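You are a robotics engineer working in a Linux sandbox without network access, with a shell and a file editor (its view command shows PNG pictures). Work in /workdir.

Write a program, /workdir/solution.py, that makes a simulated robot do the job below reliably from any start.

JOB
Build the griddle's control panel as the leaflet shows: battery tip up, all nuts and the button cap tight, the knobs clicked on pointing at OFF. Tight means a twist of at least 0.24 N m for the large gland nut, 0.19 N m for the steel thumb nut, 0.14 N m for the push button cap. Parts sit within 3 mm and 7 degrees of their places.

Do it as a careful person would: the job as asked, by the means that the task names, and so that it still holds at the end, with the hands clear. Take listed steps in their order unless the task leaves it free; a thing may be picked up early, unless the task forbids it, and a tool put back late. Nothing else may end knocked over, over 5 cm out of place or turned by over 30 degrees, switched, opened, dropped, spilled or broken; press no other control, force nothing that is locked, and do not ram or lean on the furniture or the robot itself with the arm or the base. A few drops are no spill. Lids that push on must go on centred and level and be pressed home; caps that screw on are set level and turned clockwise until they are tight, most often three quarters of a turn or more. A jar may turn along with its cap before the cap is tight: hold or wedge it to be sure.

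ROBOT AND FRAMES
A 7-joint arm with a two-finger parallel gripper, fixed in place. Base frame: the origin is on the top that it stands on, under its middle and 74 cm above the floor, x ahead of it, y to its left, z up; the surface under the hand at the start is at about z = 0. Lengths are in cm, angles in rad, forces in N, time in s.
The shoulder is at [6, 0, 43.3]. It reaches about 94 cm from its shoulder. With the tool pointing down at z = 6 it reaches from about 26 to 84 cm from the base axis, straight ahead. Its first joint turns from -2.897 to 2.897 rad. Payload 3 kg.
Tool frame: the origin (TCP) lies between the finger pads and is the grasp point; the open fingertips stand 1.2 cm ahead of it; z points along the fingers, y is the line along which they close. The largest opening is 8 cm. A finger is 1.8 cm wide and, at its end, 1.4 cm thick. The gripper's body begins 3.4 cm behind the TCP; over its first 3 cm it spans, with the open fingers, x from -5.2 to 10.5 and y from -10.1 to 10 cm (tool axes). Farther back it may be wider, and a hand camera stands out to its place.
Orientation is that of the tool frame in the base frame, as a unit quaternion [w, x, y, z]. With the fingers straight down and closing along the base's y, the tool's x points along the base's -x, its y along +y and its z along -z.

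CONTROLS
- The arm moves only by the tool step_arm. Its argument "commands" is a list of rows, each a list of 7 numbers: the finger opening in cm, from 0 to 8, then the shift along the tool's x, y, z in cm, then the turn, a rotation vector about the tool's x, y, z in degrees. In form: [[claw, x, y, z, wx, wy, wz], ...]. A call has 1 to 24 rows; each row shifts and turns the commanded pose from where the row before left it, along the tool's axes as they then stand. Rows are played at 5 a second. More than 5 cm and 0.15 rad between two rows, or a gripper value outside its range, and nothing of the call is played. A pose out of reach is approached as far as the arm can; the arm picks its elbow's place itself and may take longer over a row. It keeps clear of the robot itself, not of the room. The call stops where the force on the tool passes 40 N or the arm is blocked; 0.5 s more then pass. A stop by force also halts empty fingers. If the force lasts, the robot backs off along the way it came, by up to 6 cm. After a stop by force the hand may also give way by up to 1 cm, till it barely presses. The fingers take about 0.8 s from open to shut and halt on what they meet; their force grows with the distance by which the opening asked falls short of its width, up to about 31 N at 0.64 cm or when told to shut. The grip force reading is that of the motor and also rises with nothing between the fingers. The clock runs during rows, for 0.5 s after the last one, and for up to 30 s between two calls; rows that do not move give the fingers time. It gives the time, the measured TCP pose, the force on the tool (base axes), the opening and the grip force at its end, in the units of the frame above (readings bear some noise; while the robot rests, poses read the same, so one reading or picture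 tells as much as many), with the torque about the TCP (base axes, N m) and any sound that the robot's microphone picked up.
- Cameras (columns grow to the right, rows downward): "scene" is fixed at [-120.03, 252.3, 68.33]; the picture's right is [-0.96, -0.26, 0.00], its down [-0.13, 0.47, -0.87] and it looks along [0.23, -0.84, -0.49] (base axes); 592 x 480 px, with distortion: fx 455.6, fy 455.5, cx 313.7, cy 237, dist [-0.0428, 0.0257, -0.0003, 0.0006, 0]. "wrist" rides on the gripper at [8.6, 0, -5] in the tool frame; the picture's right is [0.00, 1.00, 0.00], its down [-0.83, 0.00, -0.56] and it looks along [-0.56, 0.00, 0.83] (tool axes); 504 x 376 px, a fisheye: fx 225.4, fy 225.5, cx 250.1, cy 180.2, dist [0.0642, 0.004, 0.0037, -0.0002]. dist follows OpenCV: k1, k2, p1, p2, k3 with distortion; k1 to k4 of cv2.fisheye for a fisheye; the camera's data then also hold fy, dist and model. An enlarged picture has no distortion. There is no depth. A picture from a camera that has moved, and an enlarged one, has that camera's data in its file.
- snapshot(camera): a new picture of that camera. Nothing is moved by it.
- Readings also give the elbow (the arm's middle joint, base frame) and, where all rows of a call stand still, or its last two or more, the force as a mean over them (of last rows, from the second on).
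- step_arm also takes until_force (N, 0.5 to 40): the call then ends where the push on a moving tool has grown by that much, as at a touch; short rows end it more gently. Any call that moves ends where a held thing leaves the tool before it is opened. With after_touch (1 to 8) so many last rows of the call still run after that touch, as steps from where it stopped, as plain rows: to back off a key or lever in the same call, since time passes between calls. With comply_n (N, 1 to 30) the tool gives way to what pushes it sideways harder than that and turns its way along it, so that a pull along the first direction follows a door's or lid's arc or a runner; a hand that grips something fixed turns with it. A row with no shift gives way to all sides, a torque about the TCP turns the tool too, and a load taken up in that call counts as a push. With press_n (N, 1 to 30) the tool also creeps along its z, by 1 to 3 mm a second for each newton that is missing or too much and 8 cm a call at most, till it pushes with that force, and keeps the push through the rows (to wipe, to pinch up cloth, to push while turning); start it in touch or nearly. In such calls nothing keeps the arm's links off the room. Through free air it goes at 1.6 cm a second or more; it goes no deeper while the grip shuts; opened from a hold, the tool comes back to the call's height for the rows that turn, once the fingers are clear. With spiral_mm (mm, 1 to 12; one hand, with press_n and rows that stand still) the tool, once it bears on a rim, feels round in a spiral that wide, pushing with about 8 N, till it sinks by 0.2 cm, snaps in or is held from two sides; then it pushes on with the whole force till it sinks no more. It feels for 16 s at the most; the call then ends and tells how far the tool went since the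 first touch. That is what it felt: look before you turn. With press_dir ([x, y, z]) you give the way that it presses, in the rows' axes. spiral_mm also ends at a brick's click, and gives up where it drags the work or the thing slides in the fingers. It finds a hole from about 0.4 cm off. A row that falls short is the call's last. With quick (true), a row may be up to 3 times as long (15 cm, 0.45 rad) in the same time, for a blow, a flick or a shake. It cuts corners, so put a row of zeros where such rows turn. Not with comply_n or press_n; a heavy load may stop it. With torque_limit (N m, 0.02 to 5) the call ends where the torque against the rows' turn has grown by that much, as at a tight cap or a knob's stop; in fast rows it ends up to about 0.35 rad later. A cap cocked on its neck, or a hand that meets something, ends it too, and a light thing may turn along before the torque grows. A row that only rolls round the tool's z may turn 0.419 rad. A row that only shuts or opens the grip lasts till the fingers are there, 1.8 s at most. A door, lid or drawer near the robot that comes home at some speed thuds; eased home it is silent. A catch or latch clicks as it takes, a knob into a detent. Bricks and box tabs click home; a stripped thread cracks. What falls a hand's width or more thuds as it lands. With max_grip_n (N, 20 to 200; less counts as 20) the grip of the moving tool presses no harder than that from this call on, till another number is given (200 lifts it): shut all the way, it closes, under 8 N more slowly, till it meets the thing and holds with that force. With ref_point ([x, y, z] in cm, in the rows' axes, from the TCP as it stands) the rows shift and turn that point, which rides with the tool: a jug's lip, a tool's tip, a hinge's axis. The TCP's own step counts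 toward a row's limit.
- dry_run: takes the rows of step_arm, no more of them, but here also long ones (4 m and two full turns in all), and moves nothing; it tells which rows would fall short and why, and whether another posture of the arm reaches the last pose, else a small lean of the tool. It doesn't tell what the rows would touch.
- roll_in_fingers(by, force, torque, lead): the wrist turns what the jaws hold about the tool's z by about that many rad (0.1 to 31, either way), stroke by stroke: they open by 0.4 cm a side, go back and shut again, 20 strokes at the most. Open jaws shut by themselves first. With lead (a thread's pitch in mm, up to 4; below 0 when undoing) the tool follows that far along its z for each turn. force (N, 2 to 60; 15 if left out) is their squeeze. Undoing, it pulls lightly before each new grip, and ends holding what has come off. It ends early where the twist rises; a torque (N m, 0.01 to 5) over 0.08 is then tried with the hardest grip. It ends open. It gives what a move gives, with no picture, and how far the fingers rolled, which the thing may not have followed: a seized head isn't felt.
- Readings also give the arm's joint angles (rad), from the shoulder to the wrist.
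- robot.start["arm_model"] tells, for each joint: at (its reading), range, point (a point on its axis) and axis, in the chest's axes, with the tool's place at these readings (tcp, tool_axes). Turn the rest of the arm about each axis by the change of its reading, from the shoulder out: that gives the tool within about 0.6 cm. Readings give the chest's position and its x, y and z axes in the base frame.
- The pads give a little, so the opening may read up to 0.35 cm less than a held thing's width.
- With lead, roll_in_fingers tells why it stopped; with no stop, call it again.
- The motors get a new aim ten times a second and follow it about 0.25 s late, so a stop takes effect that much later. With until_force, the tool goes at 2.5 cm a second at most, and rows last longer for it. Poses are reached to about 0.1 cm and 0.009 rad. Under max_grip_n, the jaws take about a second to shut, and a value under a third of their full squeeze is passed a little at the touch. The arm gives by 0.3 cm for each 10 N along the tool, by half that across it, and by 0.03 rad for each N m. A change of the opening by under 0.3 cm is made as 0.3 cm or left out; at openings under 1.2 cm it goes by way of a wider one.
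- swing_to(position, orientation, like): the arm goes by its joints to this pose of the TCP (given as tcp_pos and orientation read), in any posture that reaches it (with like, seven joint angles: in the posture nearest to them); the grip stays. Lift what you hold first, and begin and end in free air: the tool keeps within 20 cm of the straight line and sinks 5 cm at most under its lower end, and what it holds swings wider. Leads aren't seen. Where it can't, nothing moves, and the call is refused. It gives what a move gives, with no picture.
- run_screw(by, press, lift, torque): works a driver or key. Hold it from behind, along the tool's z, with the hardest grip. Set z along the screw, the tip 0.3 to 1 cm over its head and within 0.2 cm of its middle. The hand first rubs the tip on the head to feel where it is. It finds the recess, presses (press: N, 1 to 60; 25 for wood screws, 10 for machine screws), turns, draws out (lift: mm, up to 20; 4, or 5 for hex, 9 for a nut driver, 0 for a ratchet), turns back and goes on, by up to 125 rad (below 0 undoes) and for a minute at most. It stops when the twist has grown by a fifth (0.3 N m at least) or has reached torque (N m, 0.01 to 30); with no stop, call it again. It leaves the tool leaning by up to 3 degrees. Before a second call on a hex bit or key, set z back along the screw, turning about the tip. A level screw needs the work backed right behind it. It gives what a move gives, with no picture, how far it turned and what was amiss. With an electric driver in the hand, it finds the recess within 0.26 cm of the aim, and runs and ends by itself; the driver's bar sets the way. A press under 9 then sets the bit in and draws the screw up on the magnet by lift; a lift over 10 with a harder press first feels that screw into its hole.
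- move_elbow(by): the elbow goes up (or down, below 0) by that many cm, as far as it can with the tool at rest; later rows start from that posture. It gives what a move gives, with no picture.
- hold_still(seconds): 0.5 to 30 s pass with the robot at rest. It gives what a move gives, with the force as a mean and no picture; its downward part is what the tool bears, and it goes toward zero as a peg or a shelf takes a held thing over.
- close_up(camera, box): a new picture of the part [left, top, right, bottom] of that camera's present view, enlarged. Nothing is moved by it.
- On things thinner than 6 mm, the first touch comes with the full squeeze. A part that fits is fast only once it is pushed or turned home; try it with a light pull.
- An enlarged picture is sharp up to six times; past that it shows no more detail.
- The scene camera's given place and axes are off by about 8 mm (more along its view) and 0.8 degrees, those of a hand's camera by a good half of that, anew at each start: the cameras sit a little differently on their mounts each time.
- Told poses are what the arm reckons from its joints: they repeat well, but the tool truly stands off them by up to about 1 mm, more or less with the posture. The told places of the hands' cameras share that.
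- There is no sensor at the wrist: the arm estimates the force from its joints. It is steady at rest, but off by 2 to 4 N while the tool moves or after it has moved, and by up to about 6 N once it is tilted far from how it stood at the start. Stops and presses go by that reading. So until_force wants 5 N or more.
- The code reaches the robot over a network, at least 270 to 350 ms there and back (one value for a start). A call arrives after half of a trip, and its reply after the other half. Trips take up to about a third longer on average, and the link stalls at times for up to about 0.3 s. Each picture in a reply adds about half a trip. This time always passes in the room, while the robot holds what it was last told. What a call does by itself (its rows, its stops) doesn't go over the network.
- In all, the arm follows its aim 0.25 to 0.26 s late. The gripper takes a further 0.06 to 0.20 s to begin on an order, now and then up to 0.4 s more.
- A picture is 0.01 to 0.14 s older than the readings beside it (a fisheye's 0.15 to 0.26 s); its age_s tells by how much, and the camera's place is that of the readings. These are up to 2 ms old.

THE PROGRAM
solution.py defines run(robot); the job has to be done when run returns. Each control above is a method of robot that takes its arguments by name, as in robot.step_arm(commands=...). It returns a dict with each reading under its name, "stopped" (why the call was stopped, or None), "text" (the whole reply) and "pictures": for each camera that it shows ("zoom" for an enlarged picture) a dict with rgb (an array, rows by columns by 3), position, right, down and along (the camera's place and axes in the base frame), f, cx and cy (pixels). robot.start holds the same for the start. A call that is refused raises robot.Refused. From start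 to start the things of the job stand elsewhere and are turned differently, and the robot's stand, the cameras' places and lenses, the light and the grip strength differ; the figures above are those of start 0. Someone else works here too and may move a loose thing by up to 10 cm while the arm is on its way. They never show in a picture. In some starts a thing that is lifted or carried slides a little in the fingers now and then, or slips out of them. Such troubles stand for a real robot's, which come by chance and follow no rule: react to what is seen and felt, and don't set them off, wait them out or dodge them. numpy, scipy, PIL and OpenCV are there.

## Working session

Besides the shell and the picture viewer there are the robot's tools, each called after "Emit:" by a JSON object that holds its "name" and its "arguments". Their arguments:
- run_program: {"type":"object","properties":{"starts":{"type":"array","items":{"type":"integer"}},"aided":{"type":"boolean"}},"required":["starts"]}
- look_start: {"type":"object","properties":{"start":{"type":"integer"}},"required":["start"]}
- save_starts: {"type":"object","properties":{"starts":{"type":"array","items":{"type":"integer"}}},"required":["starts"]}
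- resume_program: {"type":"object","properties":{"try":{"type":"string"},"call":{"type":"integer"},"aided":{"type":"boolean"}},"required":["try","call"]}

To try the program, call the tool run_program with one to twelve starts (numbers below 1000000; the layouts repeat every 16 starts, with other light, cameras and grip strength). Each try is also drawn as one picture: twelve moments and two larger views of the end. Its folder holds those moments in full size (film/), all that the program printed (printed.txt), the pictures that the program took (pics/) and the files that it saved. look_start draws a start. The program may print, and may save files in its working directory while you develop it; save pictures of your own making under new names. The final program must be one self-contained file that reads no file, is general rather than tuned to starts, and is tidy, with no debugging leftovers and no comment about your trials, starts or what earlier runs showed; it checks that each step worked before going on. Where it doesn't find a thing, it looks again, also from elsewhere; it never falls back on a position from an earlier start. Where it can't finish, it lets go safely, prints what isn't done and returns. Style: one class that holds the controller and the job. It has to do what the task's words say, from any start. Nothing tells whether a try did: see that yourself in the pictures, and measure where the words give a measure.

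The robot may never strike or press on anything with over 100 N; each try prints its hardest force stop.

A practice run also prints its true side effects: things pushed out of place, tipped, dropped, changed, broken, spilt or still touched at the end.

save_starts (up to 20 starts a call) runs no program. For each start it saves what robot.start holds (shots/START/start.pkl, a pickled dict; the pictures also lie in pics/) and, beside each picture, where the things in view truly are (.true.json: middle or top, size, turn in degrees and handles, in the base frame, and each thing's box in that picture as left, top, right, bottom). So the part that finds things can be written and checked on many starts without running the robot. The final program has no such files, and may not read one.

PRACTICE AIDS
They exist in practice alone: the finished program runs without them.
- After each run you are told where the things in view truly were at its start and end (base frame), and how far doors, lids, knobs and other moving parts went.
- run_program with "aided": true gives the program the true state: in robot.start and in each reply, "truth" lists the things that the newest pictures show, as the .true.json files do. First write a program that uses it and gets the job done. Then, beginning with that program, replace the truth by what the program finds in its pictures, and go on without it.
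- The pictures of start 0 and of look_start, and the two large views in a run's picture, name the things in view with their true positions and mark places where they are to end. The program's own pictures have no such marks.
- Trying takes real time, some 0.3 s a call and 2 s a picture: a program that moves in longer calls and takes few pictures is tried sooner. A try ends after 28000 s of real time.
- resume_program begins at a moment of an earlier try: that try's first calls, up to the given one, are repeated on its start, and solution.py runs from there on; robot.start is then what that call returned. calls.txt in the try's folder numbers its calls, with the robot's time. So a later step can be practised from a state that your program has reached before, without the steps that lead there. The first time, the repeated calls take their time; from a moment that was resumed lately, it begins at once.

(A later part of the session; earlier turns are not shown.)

```bash
cd /workdir; cat src/e_world.py src/f_look.py src/f_search.py
```

```text
    # ------------------------------------------------------------------ what stands where

    def leaflet_solids(self, margin):
        """The leaflet on its stand, and the wall behind it."""
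        if self.leaflet is None:
            return []
        pos, rot, _ = self.leaflet
        board = Solid(pos + rot @ (0.0, 7.95, 13.5), np.add((21.0, 0.3, 15.5), margin), 0.0,
                      rot @ turned_by((-0.54, 0.0, 0.0)))
        return [board, block(self.leaflet, (-21 - margin, 8, 0), (21 + margin, 40, 14)),
                block(self.leaflet, (-21 - margin, 15, 0), (21 + margin, 40, 26.5)), self.wall]

    def on_panel(self, x, z=0.0):
        return self.panel.pos + self.panel.rot @ (x, 0.0, z)

    def panel_solids(self, but_at=None):
        """The manifold with what is fitted to it, but for the round things at one place."""
        solids = [block(self.panel, (-15.8, -5.5, 0), (15.8, 5.9, 1.2)),
                  block(self.panel, (-4.0, 3.4, 0), (16.4, 5.3, 3.3))]
        solids += [block(self.panel, (x - 0.6, -3.5, 0), (x + 0.6, 3.5, 3.1)) for x in VALVES]
        rounds = [(IGNITER, 0.0, 1.2, 7.6)] + [(x, 0.0, 1.35, 4.6) for x in VALVES]
        rounds += [(x, 0.0, *size) for x in POSTS for size in ((0.8, 6.4), (0.3, 8.0))]
        for step in self.done:
            if step.part is FASCIA_PART:
                solids.append(block(self.panel, (-15.2, -2.85, step.seat), (15.2, 2.85, step.seat + 1.4)))
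            else:
                rounds.append((step.x, step.seat, step.part.radius, step.part.height))
        return solids + [cylinder(self.on_panel(x, z), radius, height)
                         for x, z, radius, height in rounds if x != but_at]

    def part_solid(self, thing):
        if thing.part is FASCIA_PART:
            return block(thing, (-15.15, -2.8, 0), (15.15, 2.8, 1.4))
        return cylinder(thing.pos, thing.part.radius, thing.part.height, thing.rot)

    def obstacles(self, but=None, but_at=None):
        solids = [TABLE, *STAND, *self.leaflet_solids(0.3), *self.panel_solids(but_at)]
        for tray in self.trays:
            solids.append(block(tray, (-10.9, -13.4, 0), (10.9, 13.4, 0.4)))
            for s in (1, -1):
                solids.append(block(tray, (10.75 * s - 0.15, -13.4, 0), (10.75 * s + 0.15, 13.4, 1.4)))
                solids.append(block(tray, (-10.9, 13.25 * s - 0.15, 0), (10.9, 13.25 * s + 0.15, 1.4)))
        solids += [cylinder(tray.pos + tray.rot @ (x, 8.5, 0.0), 1.2, 1.6)
                   for tray in self.trays[:1] for x in (-6.0, 0.0, 6.0)]
        return solids + [self.part_solid(thing) for thing in self.loose if thing is not but]

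    def load_points(self):
        """Points round the held part, in tool axes."""
        if self.held is None:
            return np.zeros((1, 3))
        solid = self.part_solid(self.held)
        half = np.add(solid.half, (solid.radius, solid.radius, 0.0))
        return solid.centre + box_points(-half, half, 1.5) @ solid.axes.T

    def hand_room(self, pos, rot, width, solids):
        """The clearance of the hand at poses; its body, which is known less well, counts as larger."""
        fingers = np.vstack([box_points(*box, 0.45) for box in self.hand_boxes(width)[:4]])
        body = self.hand_points(width, 1.0)
        return np.minimum(self.clearance(pos, rot, fingers, solids),
                          self.clearance(pos, rot, body[body[:, 2] < -3.3], solids) - 0.1)

    def screens(self):
        """The large things that may hide a part."""
        return [*STAND, *self.leaflet_solids(0.0), *self.panel_solids()]

    @staticmethod
    def is_hidden(eye, points, solids, margin=0.4):
        """Whether something stands between an eye and a point, or each of many."""
        lines = np.linspace(eye + 0 * points, points + 1.5 * unit(eye - points), 40)
        return np.any([distance_to(solid, lines).min(0) < margin for solid in solids], axis=0)

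    def fitted(self, part):
        return [step for step in self.done if step.part is part]

    def station(self, x):
        """The shape of what stands on the manifold at x, in a frame of its own."""
        turned = placed(TUBE if x == IGNITER else VALVE if x in VALVES else POST, 0.0)
        for step in self.done:
            if step.x == x and step.part is not FASCIA_PART:
                turned += placed(step.part.shape, 0.0, 0.0, step.seat)
        return Shape(turned, (), FASCIA_TOP - 0.02 if self.fitted(FASCIA_PART) else -np.inf)

    def assembly(self):
        """The shape of the manifold with all that is fitted to it."""
        turned = sum((placed(self.station(x), x) for x in (IGNITER, *VALVES, *POSTS)), ())
        if self.fitted(FASCIA_PART):
            return Shape(turned, lifted(FASCIA.edges, FASCIA_TOP - 1.4), FASCIA_TOP - 0.02)
        return Shape(turned, MANIFOLD.edges)

    # ------------------------------------------------------------------ looking

    def snapshot(self):
        return self.view_from(self.robot.snapshot(camera="wrist")["pictures"]["wrist"])

    def view_at(self, pos, rot):
        """How the camera stands with the tool at a pose."""
        carry = rot @ self.lens.tool_rot.T
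        return self.lens._replace(pos=pos + carry @ (self.lens.pos - self.lens.tool_pos),
                                  axes=carry @ self.lens.axes, tool_pos=pos, tool_rot=rot)

    def zoom(self, point, half):
        """An enlarged picture of what lies within half of a point."""
        view = self.view_at(self.pos, self.rot)
        sides = point + half * np.vstack([-view.axes.T[:2], view.axes.T[:2]])
        left, top, right, bottom = self.project(view, sides)
        size = np.array(view.rgb.shape[1::-1])
        low = np.clip((left[0], top[1]), 0, size - 40)
        high = np.clip((right[0] + 1, bottom[1] + 1), low + 40, size)
        reply = self.robot.close_up(camera="wrist", box=[int(v) for v in (*low, *high)])
        return self.view_from(reply["pictures"]["zoom"])

    def go_look(self, point, distance, aside=(0.0, 0.0, 0.0)):
        """Brings the camera over a point, or to one side of that; tells whether it got there."""
        options, screens = [], [*STAND, *self.leaflet_solids(0.0)]
        for yaw in heading(point - SHOULDER) + np.arange(12) * np.pi / 6:
            for lean in (-0.4, -0.2, 0.0, 0.2):
                rot = tool_down(yaw, lean)
                ray = rot @ (-np.sin(0.4), 0.0, np.cos(0.4))
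                eye = point - distance * ray + aside
                pos = eye - self.view_at(np.zeros(3), rot).pos
                if self.air_room(pos, rot) > 1.0:
                    options.append((2 * abs(lean + 0.4) + 3 * self.is_hidden(eye, point, screens),
                                    [(pos, rot)]))
        return self.go_to_best(options) is not None

    def look_round(self, turn=0.0):
        """Pictures of the whole table from high up."""
        self.move(self.pos * FLAT + 45.0 * UP)
        views, bearings = [], np.array([0.95, 0.15, -0.65, -1.45]) + turn
        for bearing in bearings[::1 if self.pos[1] > 0 else -1]:
            pos = SHOULDER * FLAT + rot_z(bearing) @ (40.0, 0.0, 46.0)
            if self.go_to_best([(0.0, [(pos, tool_down(bearing, -0.35))])]):
                views.append(self.snapshot())
        return views

    def hunt_beside(self, views, shape, x, y):
        """Finds a thing that lies roughly in line with the manifold, on one side of it."""
        yaws = heading(self.panel.rot[:, 0]) + np.radians(np.arange(-48, 49, 4))
        return self.hunt(views, shape, self.panel.pos + self.panel.rot @ (x, y, 0.0), 22, yaws)

    def survey(self):
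        """Finds the manifold, the leaflet, the trays and the fascia."""
        views = []
        for turn in (0.0, 0.4, -0.3):
            views += self.look_round(turn)
            yaws = np.radians(np.arange(0, 360, 4))
            self.panel = self.hunt(views, MANIFOLD, np.array([40.0, 0.0, 0.0]), 60, yaws)
            self.leaflet = self.hunt_beside(views, LEAFLET, 0.0, 22.0)
            self.wall = block(self.panel, (-200, 40, -50), (200, 90, 200))
            self.trays = [self.hunt_beside(views, TRAY, x, 5.0) for x in (-30.0, 30.0)]
            fascia = self.hunt_beside(views, FASCIA, 0.0, 15.0)
            self.loose = [Loose(FASCIA_PART, fascia.pos, fascia.rot)]
            if self.panel.score > 0.35 and min(s.score for s in (self.leaflet, fascia, *self.trays)) > 0.45:
                return views
        raise Failure("the manifold, the leaflet and the trays were not all found")

    def check_panel(self):
        """Looks at the manifold from above and follows it if it has been moved."""
        middle = self.on_panel(0.0, 4.0)
        if not self.go_look(middle, 30.0):
            return False
        view = self.zoom(middle, 19.0)
        seen = self.locate(view, self.assembly(), *self.panel[:2], (2.5, 2.5, 0), (2, 2, 0, 0, 0, 0.1))
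        if seen.score < 0.4:
            yaws = heading(self.panel.rot[:, 0]) + np.radians(np.arange(-60, 61, 3))
            seen = self.hunt([view, self.snapshot()], self.assembly(), self.panel.pos, 15, yaws)
        if seen.score > 0.33:
            self.panel = seen
        return seen.score > 0.33

    def calibrate(self):
        """Finds how the camera sits on its mount, from several looks at the first valve."""
        valve, rays = self.on_panel(VALVES[0]), []
        bearing = heading(valve - SHOULDER)
        for turn, height, ahead, aside in ((0.0, 13, 0, 0), (0.9, 20, 0, 0), (1.8, 13, 3, -5),
                                           (2.7, 13, 0, 0), (3.6, 20, -6, 0), (4.5, 13, -4, 4),
                                           (5.4, 13, 0, 0)):
            rot = tool_down(bearing + turn)
            pos = valve + height * UP + rot @ (ahead, aside, 0)
            if self.air_room(pos, rot) > 0.5 and self.go_to_best([(0.0, [(pos, rot)])]):
                view = self.zoom(valve + 4 * UP, 4.0)
                eye, axes = self.camera(view)
                seen = max((self.locate(view, VALVE, valve + depth * unit(valve - eye), LEVEL,
                                        (1.3, 1.3, 0), (0.5, 0.5, 0.5, 0, 0, 0))
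                            for depth in (-1.0, -0.5, 0.0, 0.5, 1.0)), key=lambda s: s.score)
                if seen.score > 0.3:
                    rays.append((view, (seen.pos + 4.6 * UP - eye) @ axes))

        def misses(guess):
            self.mount_error, found = guess[:6], [guess[:3] / 0.4, guess[3:6] / 0.008]
            for view, ray in rays:
                eye, axes = self.camera(view)
                due = (np.r_[guess[6:], 4.6] - eye) @ axes
                found += [np.cross(unit(ray), due) / 0.03, [(np.linalg.norm(due) - np.linalg.norm(ray)) / 0.15]]
            return np.concatenate(found)

        result = least_squares(misses, np.r_[self.mount_error, valve[:2]], loss="soft_l1")
        self.mount_error = result.x[:6]
        return len(rays) >= 3 and np.median(np.abs(result.fun[6:])) < 1.0

    def shows(self, view, tint, points):
        """Whether a picture has a tint at most of the points along the last but one axis."""
        if "tints" not in view.fields:
            red, green, blue = np.moveaxis(cv2.GaussianBlur(view.log, (0, 0), 0.7) - self.cardboard, 2, 0)
            view.fields["tints"] = np.dstack([green - np.median(green), red - green, blue - green])
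        values = self.sample(view.fields["tints"], self.project(view, points))
        value = np.median(values[..., tint.channel], axis=-1)
        return (tint.low < value) & (value < tint.high)

    def has_tints(self, view, part, places):
        """At which places the picture has the colours of an upright part."""
        near_side = rot_z(heading(self.camera(view)[0] - places.mean(0)) + np.linspace(-1, 1, 5))
        return np.all([self.shows(view, tint, places[:, None] + near_side @ (tint.radius, 0.0, tint.height))
                       for tint in part.tints], axis=0)

    def spot(self, view, part, middle, reach):
        """The places round a point where a picture shows an upright part."""
        eye = self.camera(view)[0]
        offsets = grid((3.0, 3.0, 0), 1.7 * np.linalg.norm(eye - middle) / view.focal[0])
        marks, places = [np.zeros(1)], [np.zeros((1, 3))]
        for cell in middle * FLAT + 0.3 * UP + grid((reach + 2.9, reach + 2.9, 0), 6.0):
            likely = offsets[self.in_sight(view, cell + offsets) & self.has_tints(view, part, cell + offsets)]
            if len(likely):
                marks.append(self.scores([view], part.shape, cell, LEVEL, likely, 1.0, masked=False))
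                places.append(cell + likely)
        marks, places, found = np.concatenate(marks), np.vstack(places), []
        screens = self.screens()
        for _ in range(8):
            if marks.max() < 0.6 * part.least_score:
                break
            place = places[marks.argmax()]
            marks[np.linalg.norm(places - place, axis=1) < 1.3] = 0.0
            seen = self.locate(view, part.shape, self.on_floor(place), LEVEL, (0.4, 0.4, 0), STANDING)
            if (seen.score > part.least_score and self.has_tints(view, part, seen.pos[None])[0]
                    and not self.is_hidden(eye, seen.pos + part.height * UP, screens)):
                found.append(seen)
        return sorted(found, key=lambda sighting: -sighting.score)

    def missing(self, part):
        """How many of a part are neither fitted, held nor known to lie somewhere."""
        known = [thing for thing in (*self.done, *self.loose, self.held) if thing and thing.part is part]
        return sum(step.part is part for step in STEPS) - len(known)

    def take_stock(self, view, middle, parts):
        """Brings the places of the loose parts up to date with a picture."""
        eye = self.camera(view)[0]
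        for thing in list(self.loose):
            if (thing.part is not FASCIA_PART and self.in_sight(view, thing.pos + grid((2, 2, 0), 2.0)).all()
                    and not self.is_hidden(eye, thing.pos + thing.part.height * UP, self.screens())):
                self.forget(thing)
                seen = self.locate(view, thing.part.shape, thing.pos, thing.rot, (0.4, 0.4, 0), STANDING)
                if seen.score > thing.part.least_score:
                    self.loose.append(self.as_loose(view, thing.part, seen))
        for part in parts:
            for seen in self.spot(view, part, middle, 20.0) if self.missing(part) > 0 else ():
                if self.missing(part) > 0 and all(
                        distance_to(self.part_solid(thing), seen.pos + 0.5 * UP) > part.radius - 0.5
                        for thing in self.loose):
                    self.loose.append(self.as_loose(view, part, seen))

    def as_loose(self, view, part, seen):
        """A sighting as a loose part; a knob's orange pointer is to lie along its -x."""
        if part is not KNOB_PART:
            return Loose(part, seen.pos, seen.rot)
        ways = seen.rot @ rot_z(np.radians(np.arange(0, 360, 3)))
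        mark = grid((0.55, 0.15, 0), 0.1) + (-0.9, 0.0, 2.78)
        pixels = self.project(view, seen.pos + np.einsum("nij,mj->nmi", ways, mark))
        orange = (self.sample(view.log, pixels) @ (1, 0, -1)).mean(1)
        return Loose(part, seen.pos, self.pointer_near(view, seen.pos, ways[orange.argmax()], 9))

    def pointer_near(self, view, pos, axes, degrees):
        """A knob's axes, turned by so many degrees at most to suit the edges of its pointer."""
        turns = np.arange(-degrees, degrees + 1)
        ways = axes @ rot_z(np.radians(turns))
        marks = np.array([self.score([view], POINTER, pos, way) for way in ways])
        return ways[np.argmax(marks - 0.006 * np.abs(turns))]

    def forget(self, thing):
        self.loose = [other for other in self.loose if other is not thing]

    def check_leaflet(self, views):
        """Brings the leaflet's place up to date with pictures, if they show it well."""
        seen = self.fit(views, LEAFLET, *self.leaflet[:2], (1, 1, 0, 0, 0, 0.05))
        if seen.score > 0.65:
            self.leaflet = seen

    def check_tray(self, index, aside):
        """Looks at a tray from above and notes what lies in and round it."""
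        tray = self.trays[index]
        if not self.go_look(tray.pos, 36.0, aside):
            return
        view = self.zoom(tray.pos, 19.0)
        seen = self.locate(view, TRAY, tray.pos, tray.rot, (2.0, 2.0, 0), (2, 2, 0, 0, 0, 0.1))
        if seen.score < 0.6:
            yaws = heading(tray.rot[:, 0]) + np.radians(np.arange(-45, 46, 3))
            seen = self.hunt([view, self.snapshot()], TRAY, tray.pos, 15, yaws)
        if seen.score > 0.5:
            self.trays[index] = tray = seen
            floor = tray.pos + 0.4 * UP + grid((9, 11, 0), 1.0) @ tray.rot.T
            self.cardboard = np.median(self.sample(view.log, self.project(view, floor)), axis=0)
        self.take_stock(view, tray.pos, TRAY_PARTS[index])

    def check_fascia(self):
        """Looks at the loose fascia from above and notes where it lies and which way round."""
        for thing in [thing for thing in self.loose if thing.part is FASCIA_PART]:
            if not self.go_look(thing.pos, 32.0):
                return
            view = self.zoom(thing.pos, 20.0)
            yaws = heading(thing.rot[:, 0]) + np.radians(np.arange(0, 360, 3))
            seen = self.hunt([view], FASCIA, thing.pos, 12, yaws)
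            ways = [seen.rot, seen.rot @ rot_z(np.pi)]
            word = np.array([IGNITER, -2.15, 1.4]) + grid((1.7, 0.35, 0), 0.1)
            redness = [np.mean(self.sample(view.log, self.project(view, seen.pos + word @ way.T)) @ (1, 0, -1))
                       for way in ways]
            seen = self.fit([view], FASCIA, seen.pos, ways[np.argmax(redness)], (1, 1, 0, 0, 0, 0.05))
            if seen.score > FASCIA_PART.least_score:
                self.forget(thing)
                self.loose.append(Loose(FASCIA_PART, seen.pos, seen.rot))
            self.check_leaflet([self.snapshot()])

    def check_spot(self, place, parts):
        """Looks at a place from above and notes which of these parts lie round it."""
        if self.go_look(place * FLAT, 36.0):
            self.take_stock(self.zoom(place * FLAT, 19.0), place * FLAT, parts)

    def find(self, part):
        """Looks for the loose parts of a kind, from other sides and all over the table if need be."""
        if part is FASCIA_PART:
            self.check_fascia()
        else:
            index = int(part in TRAY_PARTS[1])
            parts = TRAY_PARTS[index]
            self.check_tray(index, VIEWPOINTS[0])
            while self.slips:
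                self.check_spot(self.slips.pop(), parts)
            for aside in VIEWPOINTS[1:]:
                if any(self.missing(other) > 0 for other in parts):
                    self.check_tray(index, aside)
            for x, y in product((0.0, -20.0, 20.0, -44.0, 44.0), (12.0, -12.0)):
                if self.missing(part) > 0:
                    self.check_spot(self.panel.pos + self.panel.rot @ (x, y, 0.0), parts)
        known = [thing for thing in self.loose if thing.part is part]
        if not known:
            raise Failure(f"no {part.name} was found")
        return sorted(known, key=lambda thing: np.linalg.norm(thing.pos - self.panel.pos))

    # ------------------------------------------------------------------ looking for a fallen part

    @staticmethod
    def attitudes(part, step):
        """Axes for the ways in which a part may lie, with tilts a step apart."""
        lever = part.height / 2 + 0.3 * part.radius
        return [rot_z(yaw) @ rot_y(tilt) for tilt in np.arange(0.0, 3.15, step)
                for yaw in np.linspace(0, 2 * np.pi, int(12 * lever * np.sin(tilt)) + 2)[1:]]

    @staticmethod
    def reduced(view, factor):
        rgb = cv2.resize(view.rgb, None, fx=1 / factor, fy=1 / factor, interpolation=cv2.INTER_AREA)
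        return view._replace(rgb=rgb, log=np.log(rgb + 12.0), focal=view.focal / factor,
                             centre=(view.centre + 0.5) / factor - 0.5, fields={})

    def has_hues(self, view, part, places, axes):
        """At which places the picture has the colours of a part that lies with these axes."""
        ring = axes @ rot_z(np.arange(7) * 0.9)
        return np.all([self.shows(view, hue, places[:, None] + ring @ (hue.radius, 0.0, hue.height))
                       for hue in part.hues], axis=0)

    def match(self, view, part, middle, offsets, step):
        """For each attitude of a part, its best sighting with its middle at an offset from a point."""
        found = []
        for axes in self.attitudes(part, step):
            foot = middle - axes[:, 2] * part.height / 2
            likely = offsets[self.has_hues(view, part, foot + offsets, axes)]
            if len(likely):
                marks = self.scores([view], part.shape, foot, axes, likely, 1.0, 3.0, masked=False)
                found.append(Sighting(foot + likely[marks.argmax()], axes, marks.max()))
        return sorted(found, key=lambda sighting: -sighting.score)

    def lie_of(self, view, part, middle, reach):
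        """How a part lies with its middle near a point, from an enlarged picture."""
        pixel = np.linalg.norm(self.camera(view)[0] - middle) / view.focal[0]
        views = [self.reduced(view, max(size / pixel, 1.0)) for size in (0.09, 0.045, 0.025)]
        guesses = self.match(views[0], part, middle, grid((reach, reach, 0), 0.13), np.pi / 8)
        best, tried = Sighting(middle, LEVEL, 0.0), []
        for seen in guesses:
            if len(tried) < 8 and all(seen.rot[:, 2] @ axis < 0.85 for axis in tried):
                tried.append(seen.rot[:, 2])
                for picture in views:
                    seen = self.fit([picture], part.shape, *seen[:2], (0.5, 0.5, 0.5, 0.2, 0.2, 0))
                if seen.score > best.score and self.has_hues(views[0], part, seen.pos[None], seen.rot)[0]:
                    best = seen
        return best

    def suspects(self, view, part, middle):
        """The points round a middle where a picture shows something like a part that is not known."""
        eye = self.camera(view)[0]
        screens = self.screens() + [self.part_solid(thing) for thing in self.loose]
        cells = list(middle * FLAT + (0.7 + min(part.radius, part.height / 2)) * UP + grid((18, 18, 0), 4.5))
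        if self.fitted(FASCIA_PART):
            cells += [self.on_panel(x, FASCIA_TOP + part.radius) for x in np.arange(-14, 15, 4)]
        busy = np.linalg.norm(self.edge_field(view.log, 1.0), axis=2)
        busy = cv2.GaussianBlur(busy, (0, 0), part.radius * view.focal[0] / eye[2])[..., None]
        found = []
        for cell in cells:
            offsets = grid((2.3, 2.3, 0), 1.7 * np.linalg.norm(eye - cell) / view.focal[0])
            offsets = offsets[self.in_sight(view, cell + offsets)
                              & (self.sample(busy, self.project(view, cell + offsets))[:, 0] > 0.04)]
            offsets = offsets[~self.is_hidden(eye, cell + offsets, screens, -0.1)] if len(offsets) else offsets
            if len(offsets):
                found += self.match(view, part, cell, offsets, np.pi / 4)[:1]
        found.sort(key=lambda sighting: -sighting.score)
        return [(seen.pos + seen.rot[:, 2] * part.height / 2, seen.score) for seen in found]
```

```bash
cd /workdir; cat src/g_hand.py
```

```text
    # ------------------------------------------------------------------ taking a part

    def lower(self, pos, rot=None, step=0.3, force=7.0):
        """Moves slowly to a pose; tells whether it got there without a touch."""
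        return self.move(pos, rot, step, until_force=force)

    def rise(self):
        """Goes straight up till the hand and its load are over the panel and the loose parts."""
        for _ in range(4):
            heights = np.arange(0.0, 20.0, 0.5)
            rooms = self.air_rooms(self.pos + heights[:, None] * UP, self.rot)[:2].min(0)
            need = heights[np.argmax(rooms > 0.5)]
            if need == 0.0 or self.move(self.pos + need * UP, step=2.5):
                return

    @staticmethod
    def opening_for(part):
        return 2 * part.radius + 1.0

    def approach(self, pos, rot):
        """The poses that lead from free air along the fingers to just over a pose, and down."""
        over = pos + 1.7 * UP
        back = over - rot[:, 2] * max(CLUTTER_TOP + 2.4 - over[2], 2.0) / -rot[2, 2]
        while back[2] < 25.0 and self.air_room(back, rot) < 0.5:
            back = back - rot[:, 2]
        return [(back, rot), (over, rot), (pos, rot)]

    def clear_approaches(self, ends, width, solids):
        """Those of (cost, position, axes) that the hand can get to, as (cost, poses)."""
        pos, rots = (np.array([end[k] for end in ends]) for k in (1, 2))
        for (cost, *end), room in zip(ends, self.hand_room(pos, rots, width, solids)):
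            if room > 0.05:
                poses = self.approach(*end)
                path = np.linspace(poses[1][0], poses[0][0], 5)
                room = min(room, self.hand_room(path, end[1], width, solids).min(),
                           self.clearance(path, end[1], self.load_points(), solids).min())
            if room > 0.05:
                yield cost + 4.0 * max(0.6 - room, 0.0), poses

    def grasps(self, thing, step):
        """Ways to take a part, as (cost, poses), in groups from the plainest to the most awkward."""
        part, solids = thing.part, self.obstacles(but=thing)
        yaws = heading(thing.rot[:, 0]) + np.arange(0, 2 * np.pi, np.pi / (1 if part is FASCIA_PART else 12))
        screens = [solid for solid in solids if solid.centre[2] + solid.half[2] > 3.0]
        for leans, shifts in FASCIA_GRASPS if part is FASCIA_PART else GRASPS:
            ends, ways = [], []
            for (rank, grip), lean, shift, yaw in product(enumerate(part.grips), leans, shifts, yaws):
                rot = tool_down(yaw, lean)
                pos = thing.pos + rot_z(yaw) @ (shift, 0, 0) - 0.6 * rot[:, 2] * FLAT
                pos = pos + (grip - 1.2 + 1.2 * np.cos(lean) + 0.9 * abs(np.sin(lean))) * UP
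                ends.append((0.7 * rank + 0.3 * abs(shift), pos, rot))
            for cost, poses in self.clear_approaches(ends, self.opening_for(part), solids):
                eye = self.view_at(*poses[0]).pos
                cost += 3.0 * self.is_hidden(eye, thing.pos + part.height * UP, screens)
                if part in KEYED:
                    cost += self.placing_cost(step, self.in_hand(thing, *poses[-1]))
                if np.isfinite(cost):
                    ways.append((cost, poses))
            yield ways

    @staticmethod
    def in_hand(thing, pos, rot):
        """A thing's pose in the axes of a tool pose."""
        return Loose(thing.part, (thing.pos - pos) @ rot, rot.T @ thing.rot)

    def look_closely(self, thing):
        """Finds a loose part exactly; gives None if it is not there any more."""
        part = thing.part
        if part is FASCIA_PART:
            view = self.zoom(thing.pos + 1.4 * UP, 10.0)
            seen = self.locate(view, FASCIA, thing.pos, thing.rot, (0.8, 0.8, 0), (1, 1, 0, 0, 0, 0.03))
        else:
            view = self.zoom(thing.pos + part.height / 2 * UP, max(3.5, 0.6 * part.height))
            seen = self.locate(view, part.shape, thing.pos, thing.rot, (0.8, 0.8, 0), STANDING)
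        self.forget(thing)
        if seen.score < 0.6 * part.least_score:
            return None
        self.loose.append(self.as_loose(view, part, seen))
        return self.loose[-1]

    def take(self, thing, step):
        """Picks a part up; tells whether the hand holds it."""
        part = thing.part
        poses = next(filter(None, map(self.go_to_best, self.grasps(thing, step))), None)
        if poses is None:
            if part is FASCIA_PART:
                self.slide_fascia(thing)
            return False
        seen = self.look_closely(thing)
        if seen is None or np.linalg.norm(seen.pos - thing.pos) > 0.4:
            return False
        back, over, pos = (pos + seen.pos - thing.pos for pos, _ in poses)
        rot = (seen.rot @ thing.rot.T if part is FASCIA_PART else LEVEL) @ poses[0][1]
        self.claw = self.opening_for(part)
        reached = self.lower(over, rot, 0.5) and self.lower(pos, rot)
        if reached:
            self.set_claw(0.0)
        if reached and self.grips(part):
            self.forget(seen)
            self.held = self.in_hand(seen, self.pos, self.rot)
            back = back + (part.grips[-1] - 1.5) * UP
        elif reached:
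            self.set_claw(self.opening_for(part))
        self.play(self.rows([(over, rot)] * int(self.pos[2] < over[2]) + [(back, rot)], 2.0))
        self.rise()
        return self.held is not None

    def grips(self, part):
        return -0.6 < self.width - 2 * part.radius < 0.3

    def slide_fascia(self, thing):
        """Draws the fascia with the fingertips towards where the hand has room to take it."""
        solids = self.obstacles(but=thing)
        shifts = grid((1.5, 5.0, 0), 0.5) * (2, 1, 0) @ thing.rot.T
        plate = box_points((-15.15, -2.8, 0.8), (15.15, 2.8, 1.4), 0.7)
        free = np.min([self.clearance(thing.pos + share * shifts, thing.rot, plate, solids[1:])
                       for share in (0.3, 0.6)], axis=0)
        grasp = tool_down(heading(thing.rot[:, 0]))
        width = self.opening_for(FASCIA_PART)
        held_at = thing.pos + 0.36 * shifts + 1.8 * UP
        room = np.max([self.hand_room(held_at + x * thing.rot[:, 0], grasp @ rot_z(turn), width, solids)
                       for turn, x in product((0.0, np.pi), (-3.0, 0.0, 3.0))], axis=0)
        shift = shifts[np.argmax(np.minimum(room, 1.0) + 3.0 * np.minimum(free, 0.6)
                                 - 0.02 * np.linalg.norm(shifts, axis=1))]
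        ends = []
        for turn, lean, aside in product((-np.pi / 2, np.pi / 2), (0.0, -0.3, 0.3), (0.0, 0.7, 1.4)):
            rot = grasp @ rot_z(turn) @ rot_y(-lean)
            tip = thing.pos - aside * unit(shift) + (1.7 + 0.9 * abs(lean)) * UP
            pos = tip - FINGER_TIP * rot[:, 2]
            if self.hand_room(pos + shift, rot, 8.0, solids) > 0.3:
                ends.append((3.0 * abs(lean) - aside, pos, rot))
        poses = ends and self.go_to_best(
            [(cost, poses + [(poses[-1][0] + shift, poses[-1][1])])
             for cost, poses in self.clear_approaches(ends, 8.0, solids)])
        if poses:
            self.claw = 8.0
            if self.lower(*poses[1], 0.5) and not self.lower(poses[2][0] - UP, step=0.1, force=6.0):
                self.move(self.pos + shift, step=0.3, press_n=8.0)
            self.move(self.pos + 2.0 * UP)
            self.rise()

    def put_down(self):
        """Sets the held part upright on a free spot where the hand has room; tells whether it did."""
        part, solids = self.held.part, self.obstacles()
        spots = [self.panel.pos + self.panel.rot @ (0.0, 12.0, 0.0) + grid((9, 3, 0), 1.5) @ self.panel.rot.T]
        spots += [tray.pos + 0.4 * UP + grid((6, 9, 0), 3.0) @ tray.rot.T for tray in self.trays]
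        spots, options = np.vstack(spots), []
        turns = np.array([0.0, np.pi]) if part is FASCIA_PART else np.arange(0, 2 * np.pi, np.pi / 6)
        ways = self.panel.rot @ rot_z(turns)
        body = (self.load_points() - self.held.pos) @ self.held.rot
        free = self.clearance(spots, self.panel.rot, body * FLAT + 1.2 * UP, solids)
        for spot in spots[np.argsort(-free)[:np.sum(free > 0.7)]]:
            room = self.hand_room(spot + 2.0 * UP, ways @ tool_down(0.0), self.opening_for(part) + 1.0, solids)
            cost = 6.0 * np.mean(room < 0.5) + 0.06 * abs(np.linalg.norm(spot[:2] - SHOULDER[:2]) - 45.0)
            options.append((cost, spot))
        ends = [(cost, *self.tool_for(spot + 0.2 * UP, axes))
                for cost, spot in sorted(options, key=lambda option: option[0])[:8] for axes in ways]
        poses = ends and self.go_to_best(list(self.clear_approaches(ends, self.opening_for(part), solids)))
        if not poses:
            return False
        (back, rot), (over, _), (pos, _) = poses
        self.lower(over, rot, 0.5)
        self.lower(pos - 0.5 * UP, rot, 0.15, 6.0)
        self.loose.append(Loose(part, self.on_floor(self.foot()), rot_z(heading((rot @ self.held.rot)[:, 0]))))
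        self.held = None
        self.set_claw(self.opening_for(part))
        self.play(self.rows([(over, rot), (back, rot)], 2.0))
        self.rise()
        return True

    # ------------------------------------------------------------------ bringing it to its place

    def foot(self):
        return self.pos + self.rot @ self.held.pos

    def tool_for(self, foot, axes, held=None):
        """The tool pose that puts a held part at a pose."""
        held = held or self.held
        rot = axes @ held.rot.T
        return foot - rot @ held.pos, rot

    def placings(self, step, held):
        """Ways to bring a held part to its place, as (cost, poses)."""
        part, place, solids = step.part, self.on_panel(step.x), self.obstacles(but_at=step.x)
        high = max(step.mouth + 2.5 + part.radius, self.panel_top + 1.2) * UP
        low = max(step.seat + 0.3, step.mouth - 3.0 if part is BATTERY_PART else 0.0) * UP
        width, options = self.opening_for(part), []
        for turn in (0.0,) if part in KEYED else np.arange(0, 2 * np.pi, np.pi / 12):
            axes = self.panel.rot @ rot_z(turn)
            poses = [self.tool_for(place + z, axes, held) for z in (high, low)]
            room = self.hand_room(*poses[1], width, solids)
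            if room < 0.1:
                continue
            cost = 4.0 * max(0.6 - room, 0.0)
            if part is FASCIA_PART:
                for side in (8.5, -8.5):
                    aside = self.tool_for(place + high + side * axes[:, 1], axes, held)
                    if self.air_room(*aside) > 0.5:
                        options.append((cost, [aside] + poses))
                continue
            cost += 3.0 * self.is_hidden(self.view_at(*poses[0]).pos, place + step.mouth * UP, solids)
            options.append((cost, poses))
            for count in (2, 4) if step.torque else ():
                turned = [self.tool_for(place + step.seat * UP, axes @ rot_z(-0.4 * (k + 1)), held)
                          for k in range(count)]
                if min(self.hand_room(*pose, width, solids) for pose in turned) > 0.3:
                    options.append((cost - 0.3 * count, poses + turned, 0.4 * count))
        return options

    def placing_cost(self, step, held):
        return min([cost + self.posture_for(*way)[0] for cost, *way in self.placings(step, held)],
                   default=np.inf)

    def look_at_held(self):
        """Finds exactly how the part sits in the fingers, also if it has slid or tipped in them."""
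        part = self.held.part
        foot, axes = self.foot(), self.rot @ self.held.rot
        if part is FASCIA_PART:
            ahead = np.sign(axes[:, 0] @ self.rot[:, 0]) * axes[:, 0]
            views = [self.zoom(foot + x * ahead + 1.4 * UP, 3.5) for x in (7.0, -12.0)]
            slack = (0.2, 0.1, 0.2, 0.01, 0.03, 0.02)
        else:
            half = max(2.3 + 0.3 * part.radius, 0.6 * part.height)
            views = [self.zoom(foot + axes[:, 2] * part.height / 2, half)]
            slack = (0.1, 0.1, 0.3, 0.02, 0.02, 0)
        best = None
        for tips, reach in (((0.0,), (0.3, 0.2, 0.4)), (np.arange(-4, 5) * 0.08, (0.8, 0.4, 1.2))):
            for tip in tips:
                turn = turned_by(tip * self.rot[:, 1])
                seen = self.locate(views[0], part.shape, self.pos + turn @ (foot - self.pos), turn @ axes,
                                   reach, slack)
                seen = self.fit(views, part.shape, *seen[:2], slack)
                best = seen if best is None or seen.score > best.score + 0.02 else best
            if best.score > (0.42 if part is FASCIA_PART else 0.52):
                break
        if best.score < 0.33:
            return False
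        rot = self.pointer_near(views[0], *best[:2], 15) if part is KNOB_PART else best.rot
        self.held = self.in_hand(Loose(part, best.pos, rot), self.pos, self.rot)
        return True

    def look_at_place(self, step):
        """Finds exactly where the held part has to go, and moves the panel's frame onto it."""
        x = step.x
        if step.part is FASCIA_PART:
            x = VALVES[1] if self.rot[:, 0] @ self.panel.rot[:, 0] > 0 else IGNITER
        view = self.zoom(self.on_panel(x, min(step.mouth, 8.0) - 1.0), 3.2)
        seen = self.locate(view, self.station(x), self.on_panel(x), LEVEL, (0.8, 0.8, 0), STANDING)
        if seen.score < 0.38:
            return False
        shift = seen.pos - self.on_panel(x)
        self.panel = self.panel._replace(pos=self.panel.pos + shift)
        return step.part not in KEYED or np.linalg.norm(shift) < 0.4

    def line_up(self, step):
        """Brings the held part over its place; gives the axes that it is to have there, or None."""
        for _ in range(4):
            before = self.held
            poses = before.rot[2, 2] < -0.97 and self.go_to_best(self.placings(step, before))
            if not poses or not self.look_at_held():
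                return None
            if (np.linalg.norm(self.held.pos - before.pos) > 0.5
                    or np.linalg.norm(self.held.rot - before.rot) > 0.15):
                continue
            if self.look_at_place(step):
                return self.panel.rot if step.part in KEYED else rot_z(heading(poses[0][1] @ before.rot[:, 0]))
            self.variety += 1.0
            self.check_panel()
        return None

    # ------------------------------------------------------------------ fitting it

    def insert(self, step, axes):
        """Lowers the held part onto or into its place; tells whether it is caught there."""
        place = self.on_panel(step.x)
        deepest = step.mouth - 3.0 if step.part is BATTERY_PART else step.seat - 0.3
        if step.part is FASCIA_PART:
            self.move(*self.tool_for(place + self.foot()[2] * UP, axes))
        self.settle(*self.tool_for(place + (step.mouth + 0.5) * UP, axes))
        for attempt in range(3):
            if attempt:
                self.feel_round()
            if self.foot()[2] > step.caught:
                self.lower(self.pos + (deepest - self.foot()[2]) * UP, step=0.25)
            if self.foot()[2] < step.caught:
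                return True
        self.rise()
        return False

    def feel_round(self):
        """Feels for the way in with a part that bears on a rim."""
        self.play([[self.claw, 0, 0, 0, 0, 0, 0]] * 4, press_n=8.0, spiral_mm=3.0,
                  press_dir=(-UP @ self.rot).tolist())

    def let_go(self):
        self.panel_top = max(self.panel_top, self.foot()[2] + self.held.part.height)
        part, self.held = self.held.part, None
        self.set_claw(self.opening_for(part))
        self.rise()

    def roll_rows(self, angle, lead=0.0, pace=0.33):
        """The rows that roll the tool about its own axis, following a thread's lead."""
        count = int(abs(angle) / pace) + 1
        row = (self.claw, 0, 0, lead * angle / (2 * np.pi * count), 0, 0, np.degrees(angle / count))
        return [[float(v) for v in row]] * count

    def start_thread(self, step):
        """Turns the held part onto its thread as far as the hand can."""
        foot, axes = self.foot(), self.rot @ self.held.rot
        solids, poses = self.obstacles(but_at=step.x), []
        for angle in np.arange(0.14, min(3.2, self.limits[6, 1] - self.joints[6] - 0.15), 0.14):
            pose = self.tool_for(foot - (0.08 + PITCH * angle / (2 * np.pi)) * UP, rot_z(-angle) @ axes)
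            if self.hand_room(*pose, self.opening_for(step.part), solids) < 0.25:
                break
            poses.append(pose)
        self.play(self.rows(poses, turn=0.145), torque_limit=0.3)

    def go_to_turn(self, step, longest=4.5):
        """Brings the open hand over a fitted part where it can roll farthest; gives that angle."""
        pos, pitch = self.on_panel(step.x, step.seat + step.part.grips[0]), np.pi / 36
        rots, solids = tool_down(-pitch * np.arange(72)), self.obstacles(but_at=step.x)
        free = np.min([self.hand_room(pos + z * UP, rots, self.opening_for(step.part), solids)
                       for z in (0.0, 2.0, 4.0)], axis=0) > 0.25
        options = []
        for first in np.flatnonzero(free & (~np.roll(free, 1) | (np.arange(72) % 6 == 0))):
            most = np.argmin(np.r_[np.roll(free, -first)[:int(longest / pitch) + 1], False]) - 1
            for count in {most, 3 * most // 4, most // 2} - {0, 1, 2}:
                turns = np.linspace(0, count * pitch, count // 6 + 2)[1:]
                poses = self.approach(pos, rots[first]) + [(pos, rots[first] @ rot_z(t)) for t in turns]
                options.append((2.0 * longest / turns[-1], poses, turns[-1] + 0.2))
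        poses = self.go_to_best(options)
        if poses is None:
            raise Failure(f"the hand has no room to turn the {step.part.name}")
        return heading((poses[0][1].T @ poses[-1][1])[:, 0]) % (2 * np.pi)

    def resists(self, step, angle):
        """Turns the gripped part on in small steps; tells whether it is tight beyond doubt."""
        twists = [0.0, 0.0]
        for _ in range(int(min(angle, 0.85) / 0.09)):
            self.play(self.roll_rows(0.09))
            twists.append(self.torque[2])
            if min(twists[-2:]) > step.torque + 0.2:
                return True
        return np.mean(sorted(twists)[-3:]) > max(step.torque + 0.06, 0.25)

    def tighten(self, step):
        """Screws a part down stroke by stroke; tells whether it got tight."""
        part, stroke = step.part, self.go_to_turn(step)
        seen = self.look_at_fitted(step)
        if seen is None:
            return False
        rot, turned, stiff, tight = tool_down(heading(-self.rot[:, 0])), 0.0, False, False
        self.claw = self.opening_for(part)
        if not self.lower(seen.pos + part.grips[0] * UP, rot, 0.5):
            self.rise()
            return False
        while not tight and turned < 8.0 + 75.0 * max(seen.pos[2] - step.seat, 0.0):
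            height = max(seen.pos[2] - PITCH * turned / (2 * np.pi), step.seat + 0.05) + part.grips[0]
            rows = self.rows([(seen.pos * FLAT + height * UP, rot)]) + [[0.0] * 7]
            self.claw = 0.0
            if stiff:
                self.play(rows)
                stiff, tight = False, self.grips(part) and self.resists(step, stroke)
            else:
                stiff = not self.play(rows + self.roll_rows(stroke, PITCH), torque_limit=0.27)
            if not self.grips(part):
                turned = np.inf
            got = (heading((rot.T @ self.rot)[:, 0]) + 0.5) % (2 * np.pi) - 0.5
            turned += max(got, 0.3)
            self.claw = self.opening_for(part)
            self.play([[self.claw, 0, 0, 0, 0, 0, 0]] + ([] if tight else self.roll_rows(-got, pace=0.41)))
        self.rise()
        return tight

    def click(self, step, seen, force):
        """Presses a knob home with the shut fingers; tells whether it clicked."""
        self.go_to_turn(step, 0.6)
        self.set_claw(0.0)
        touch = seen.pos + (step.part.height + FINGER_TIP) * UP
        self.settle(touch + 0.5 * UP, tool_down(heading(-self.rot[:, 0])))
        self.lower(touch - 1.8 * UP, step=0.1, force=force)
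        clicked = "snap" in str(self.reply.get("heard"))
        self.move(touch + 3.0 * UP, step=2.0)
        self.set_claw(self.opening_for(step.part))
        return clicked

    def look_at_fitted(self, step):
        """How the camera shows a part that is on its place, however high; None if it does not."""
        place = self.on_panel(step.x, step.seat)
        if step.part is FASCIA_PART:
            view = self.zoom(place + 1.4 * UP, 10.0)
            seen = self.locate(view, FASCIA, place, self.panel.rot, (0.2, 0.2, 0.6),
                               (0.2, 0.2, 0.3, 0, 0.02, 0.01))
        else:
            view = self.zoom(place + (step.part.height - 0.8) * UP, 3.5)
            station = self.station(step.x)
            shape = Shape(placed(step.part.shape, 0.0, 0.0, step.seat), (), station.floor, station.turned)
            seen = self.locate(view, shape, self.on_panel(step.x, 0.4), LEVEL, (0.0, 0.0, 0.9),
                               (0.1, 0.1, 0.3, 0, 0, 0))
            seen = seen._replace(pos=seen.pos + step.seat * UP)
        return self.as_loose(view, step.part, seen) if seen.score > 0.33 else None
```

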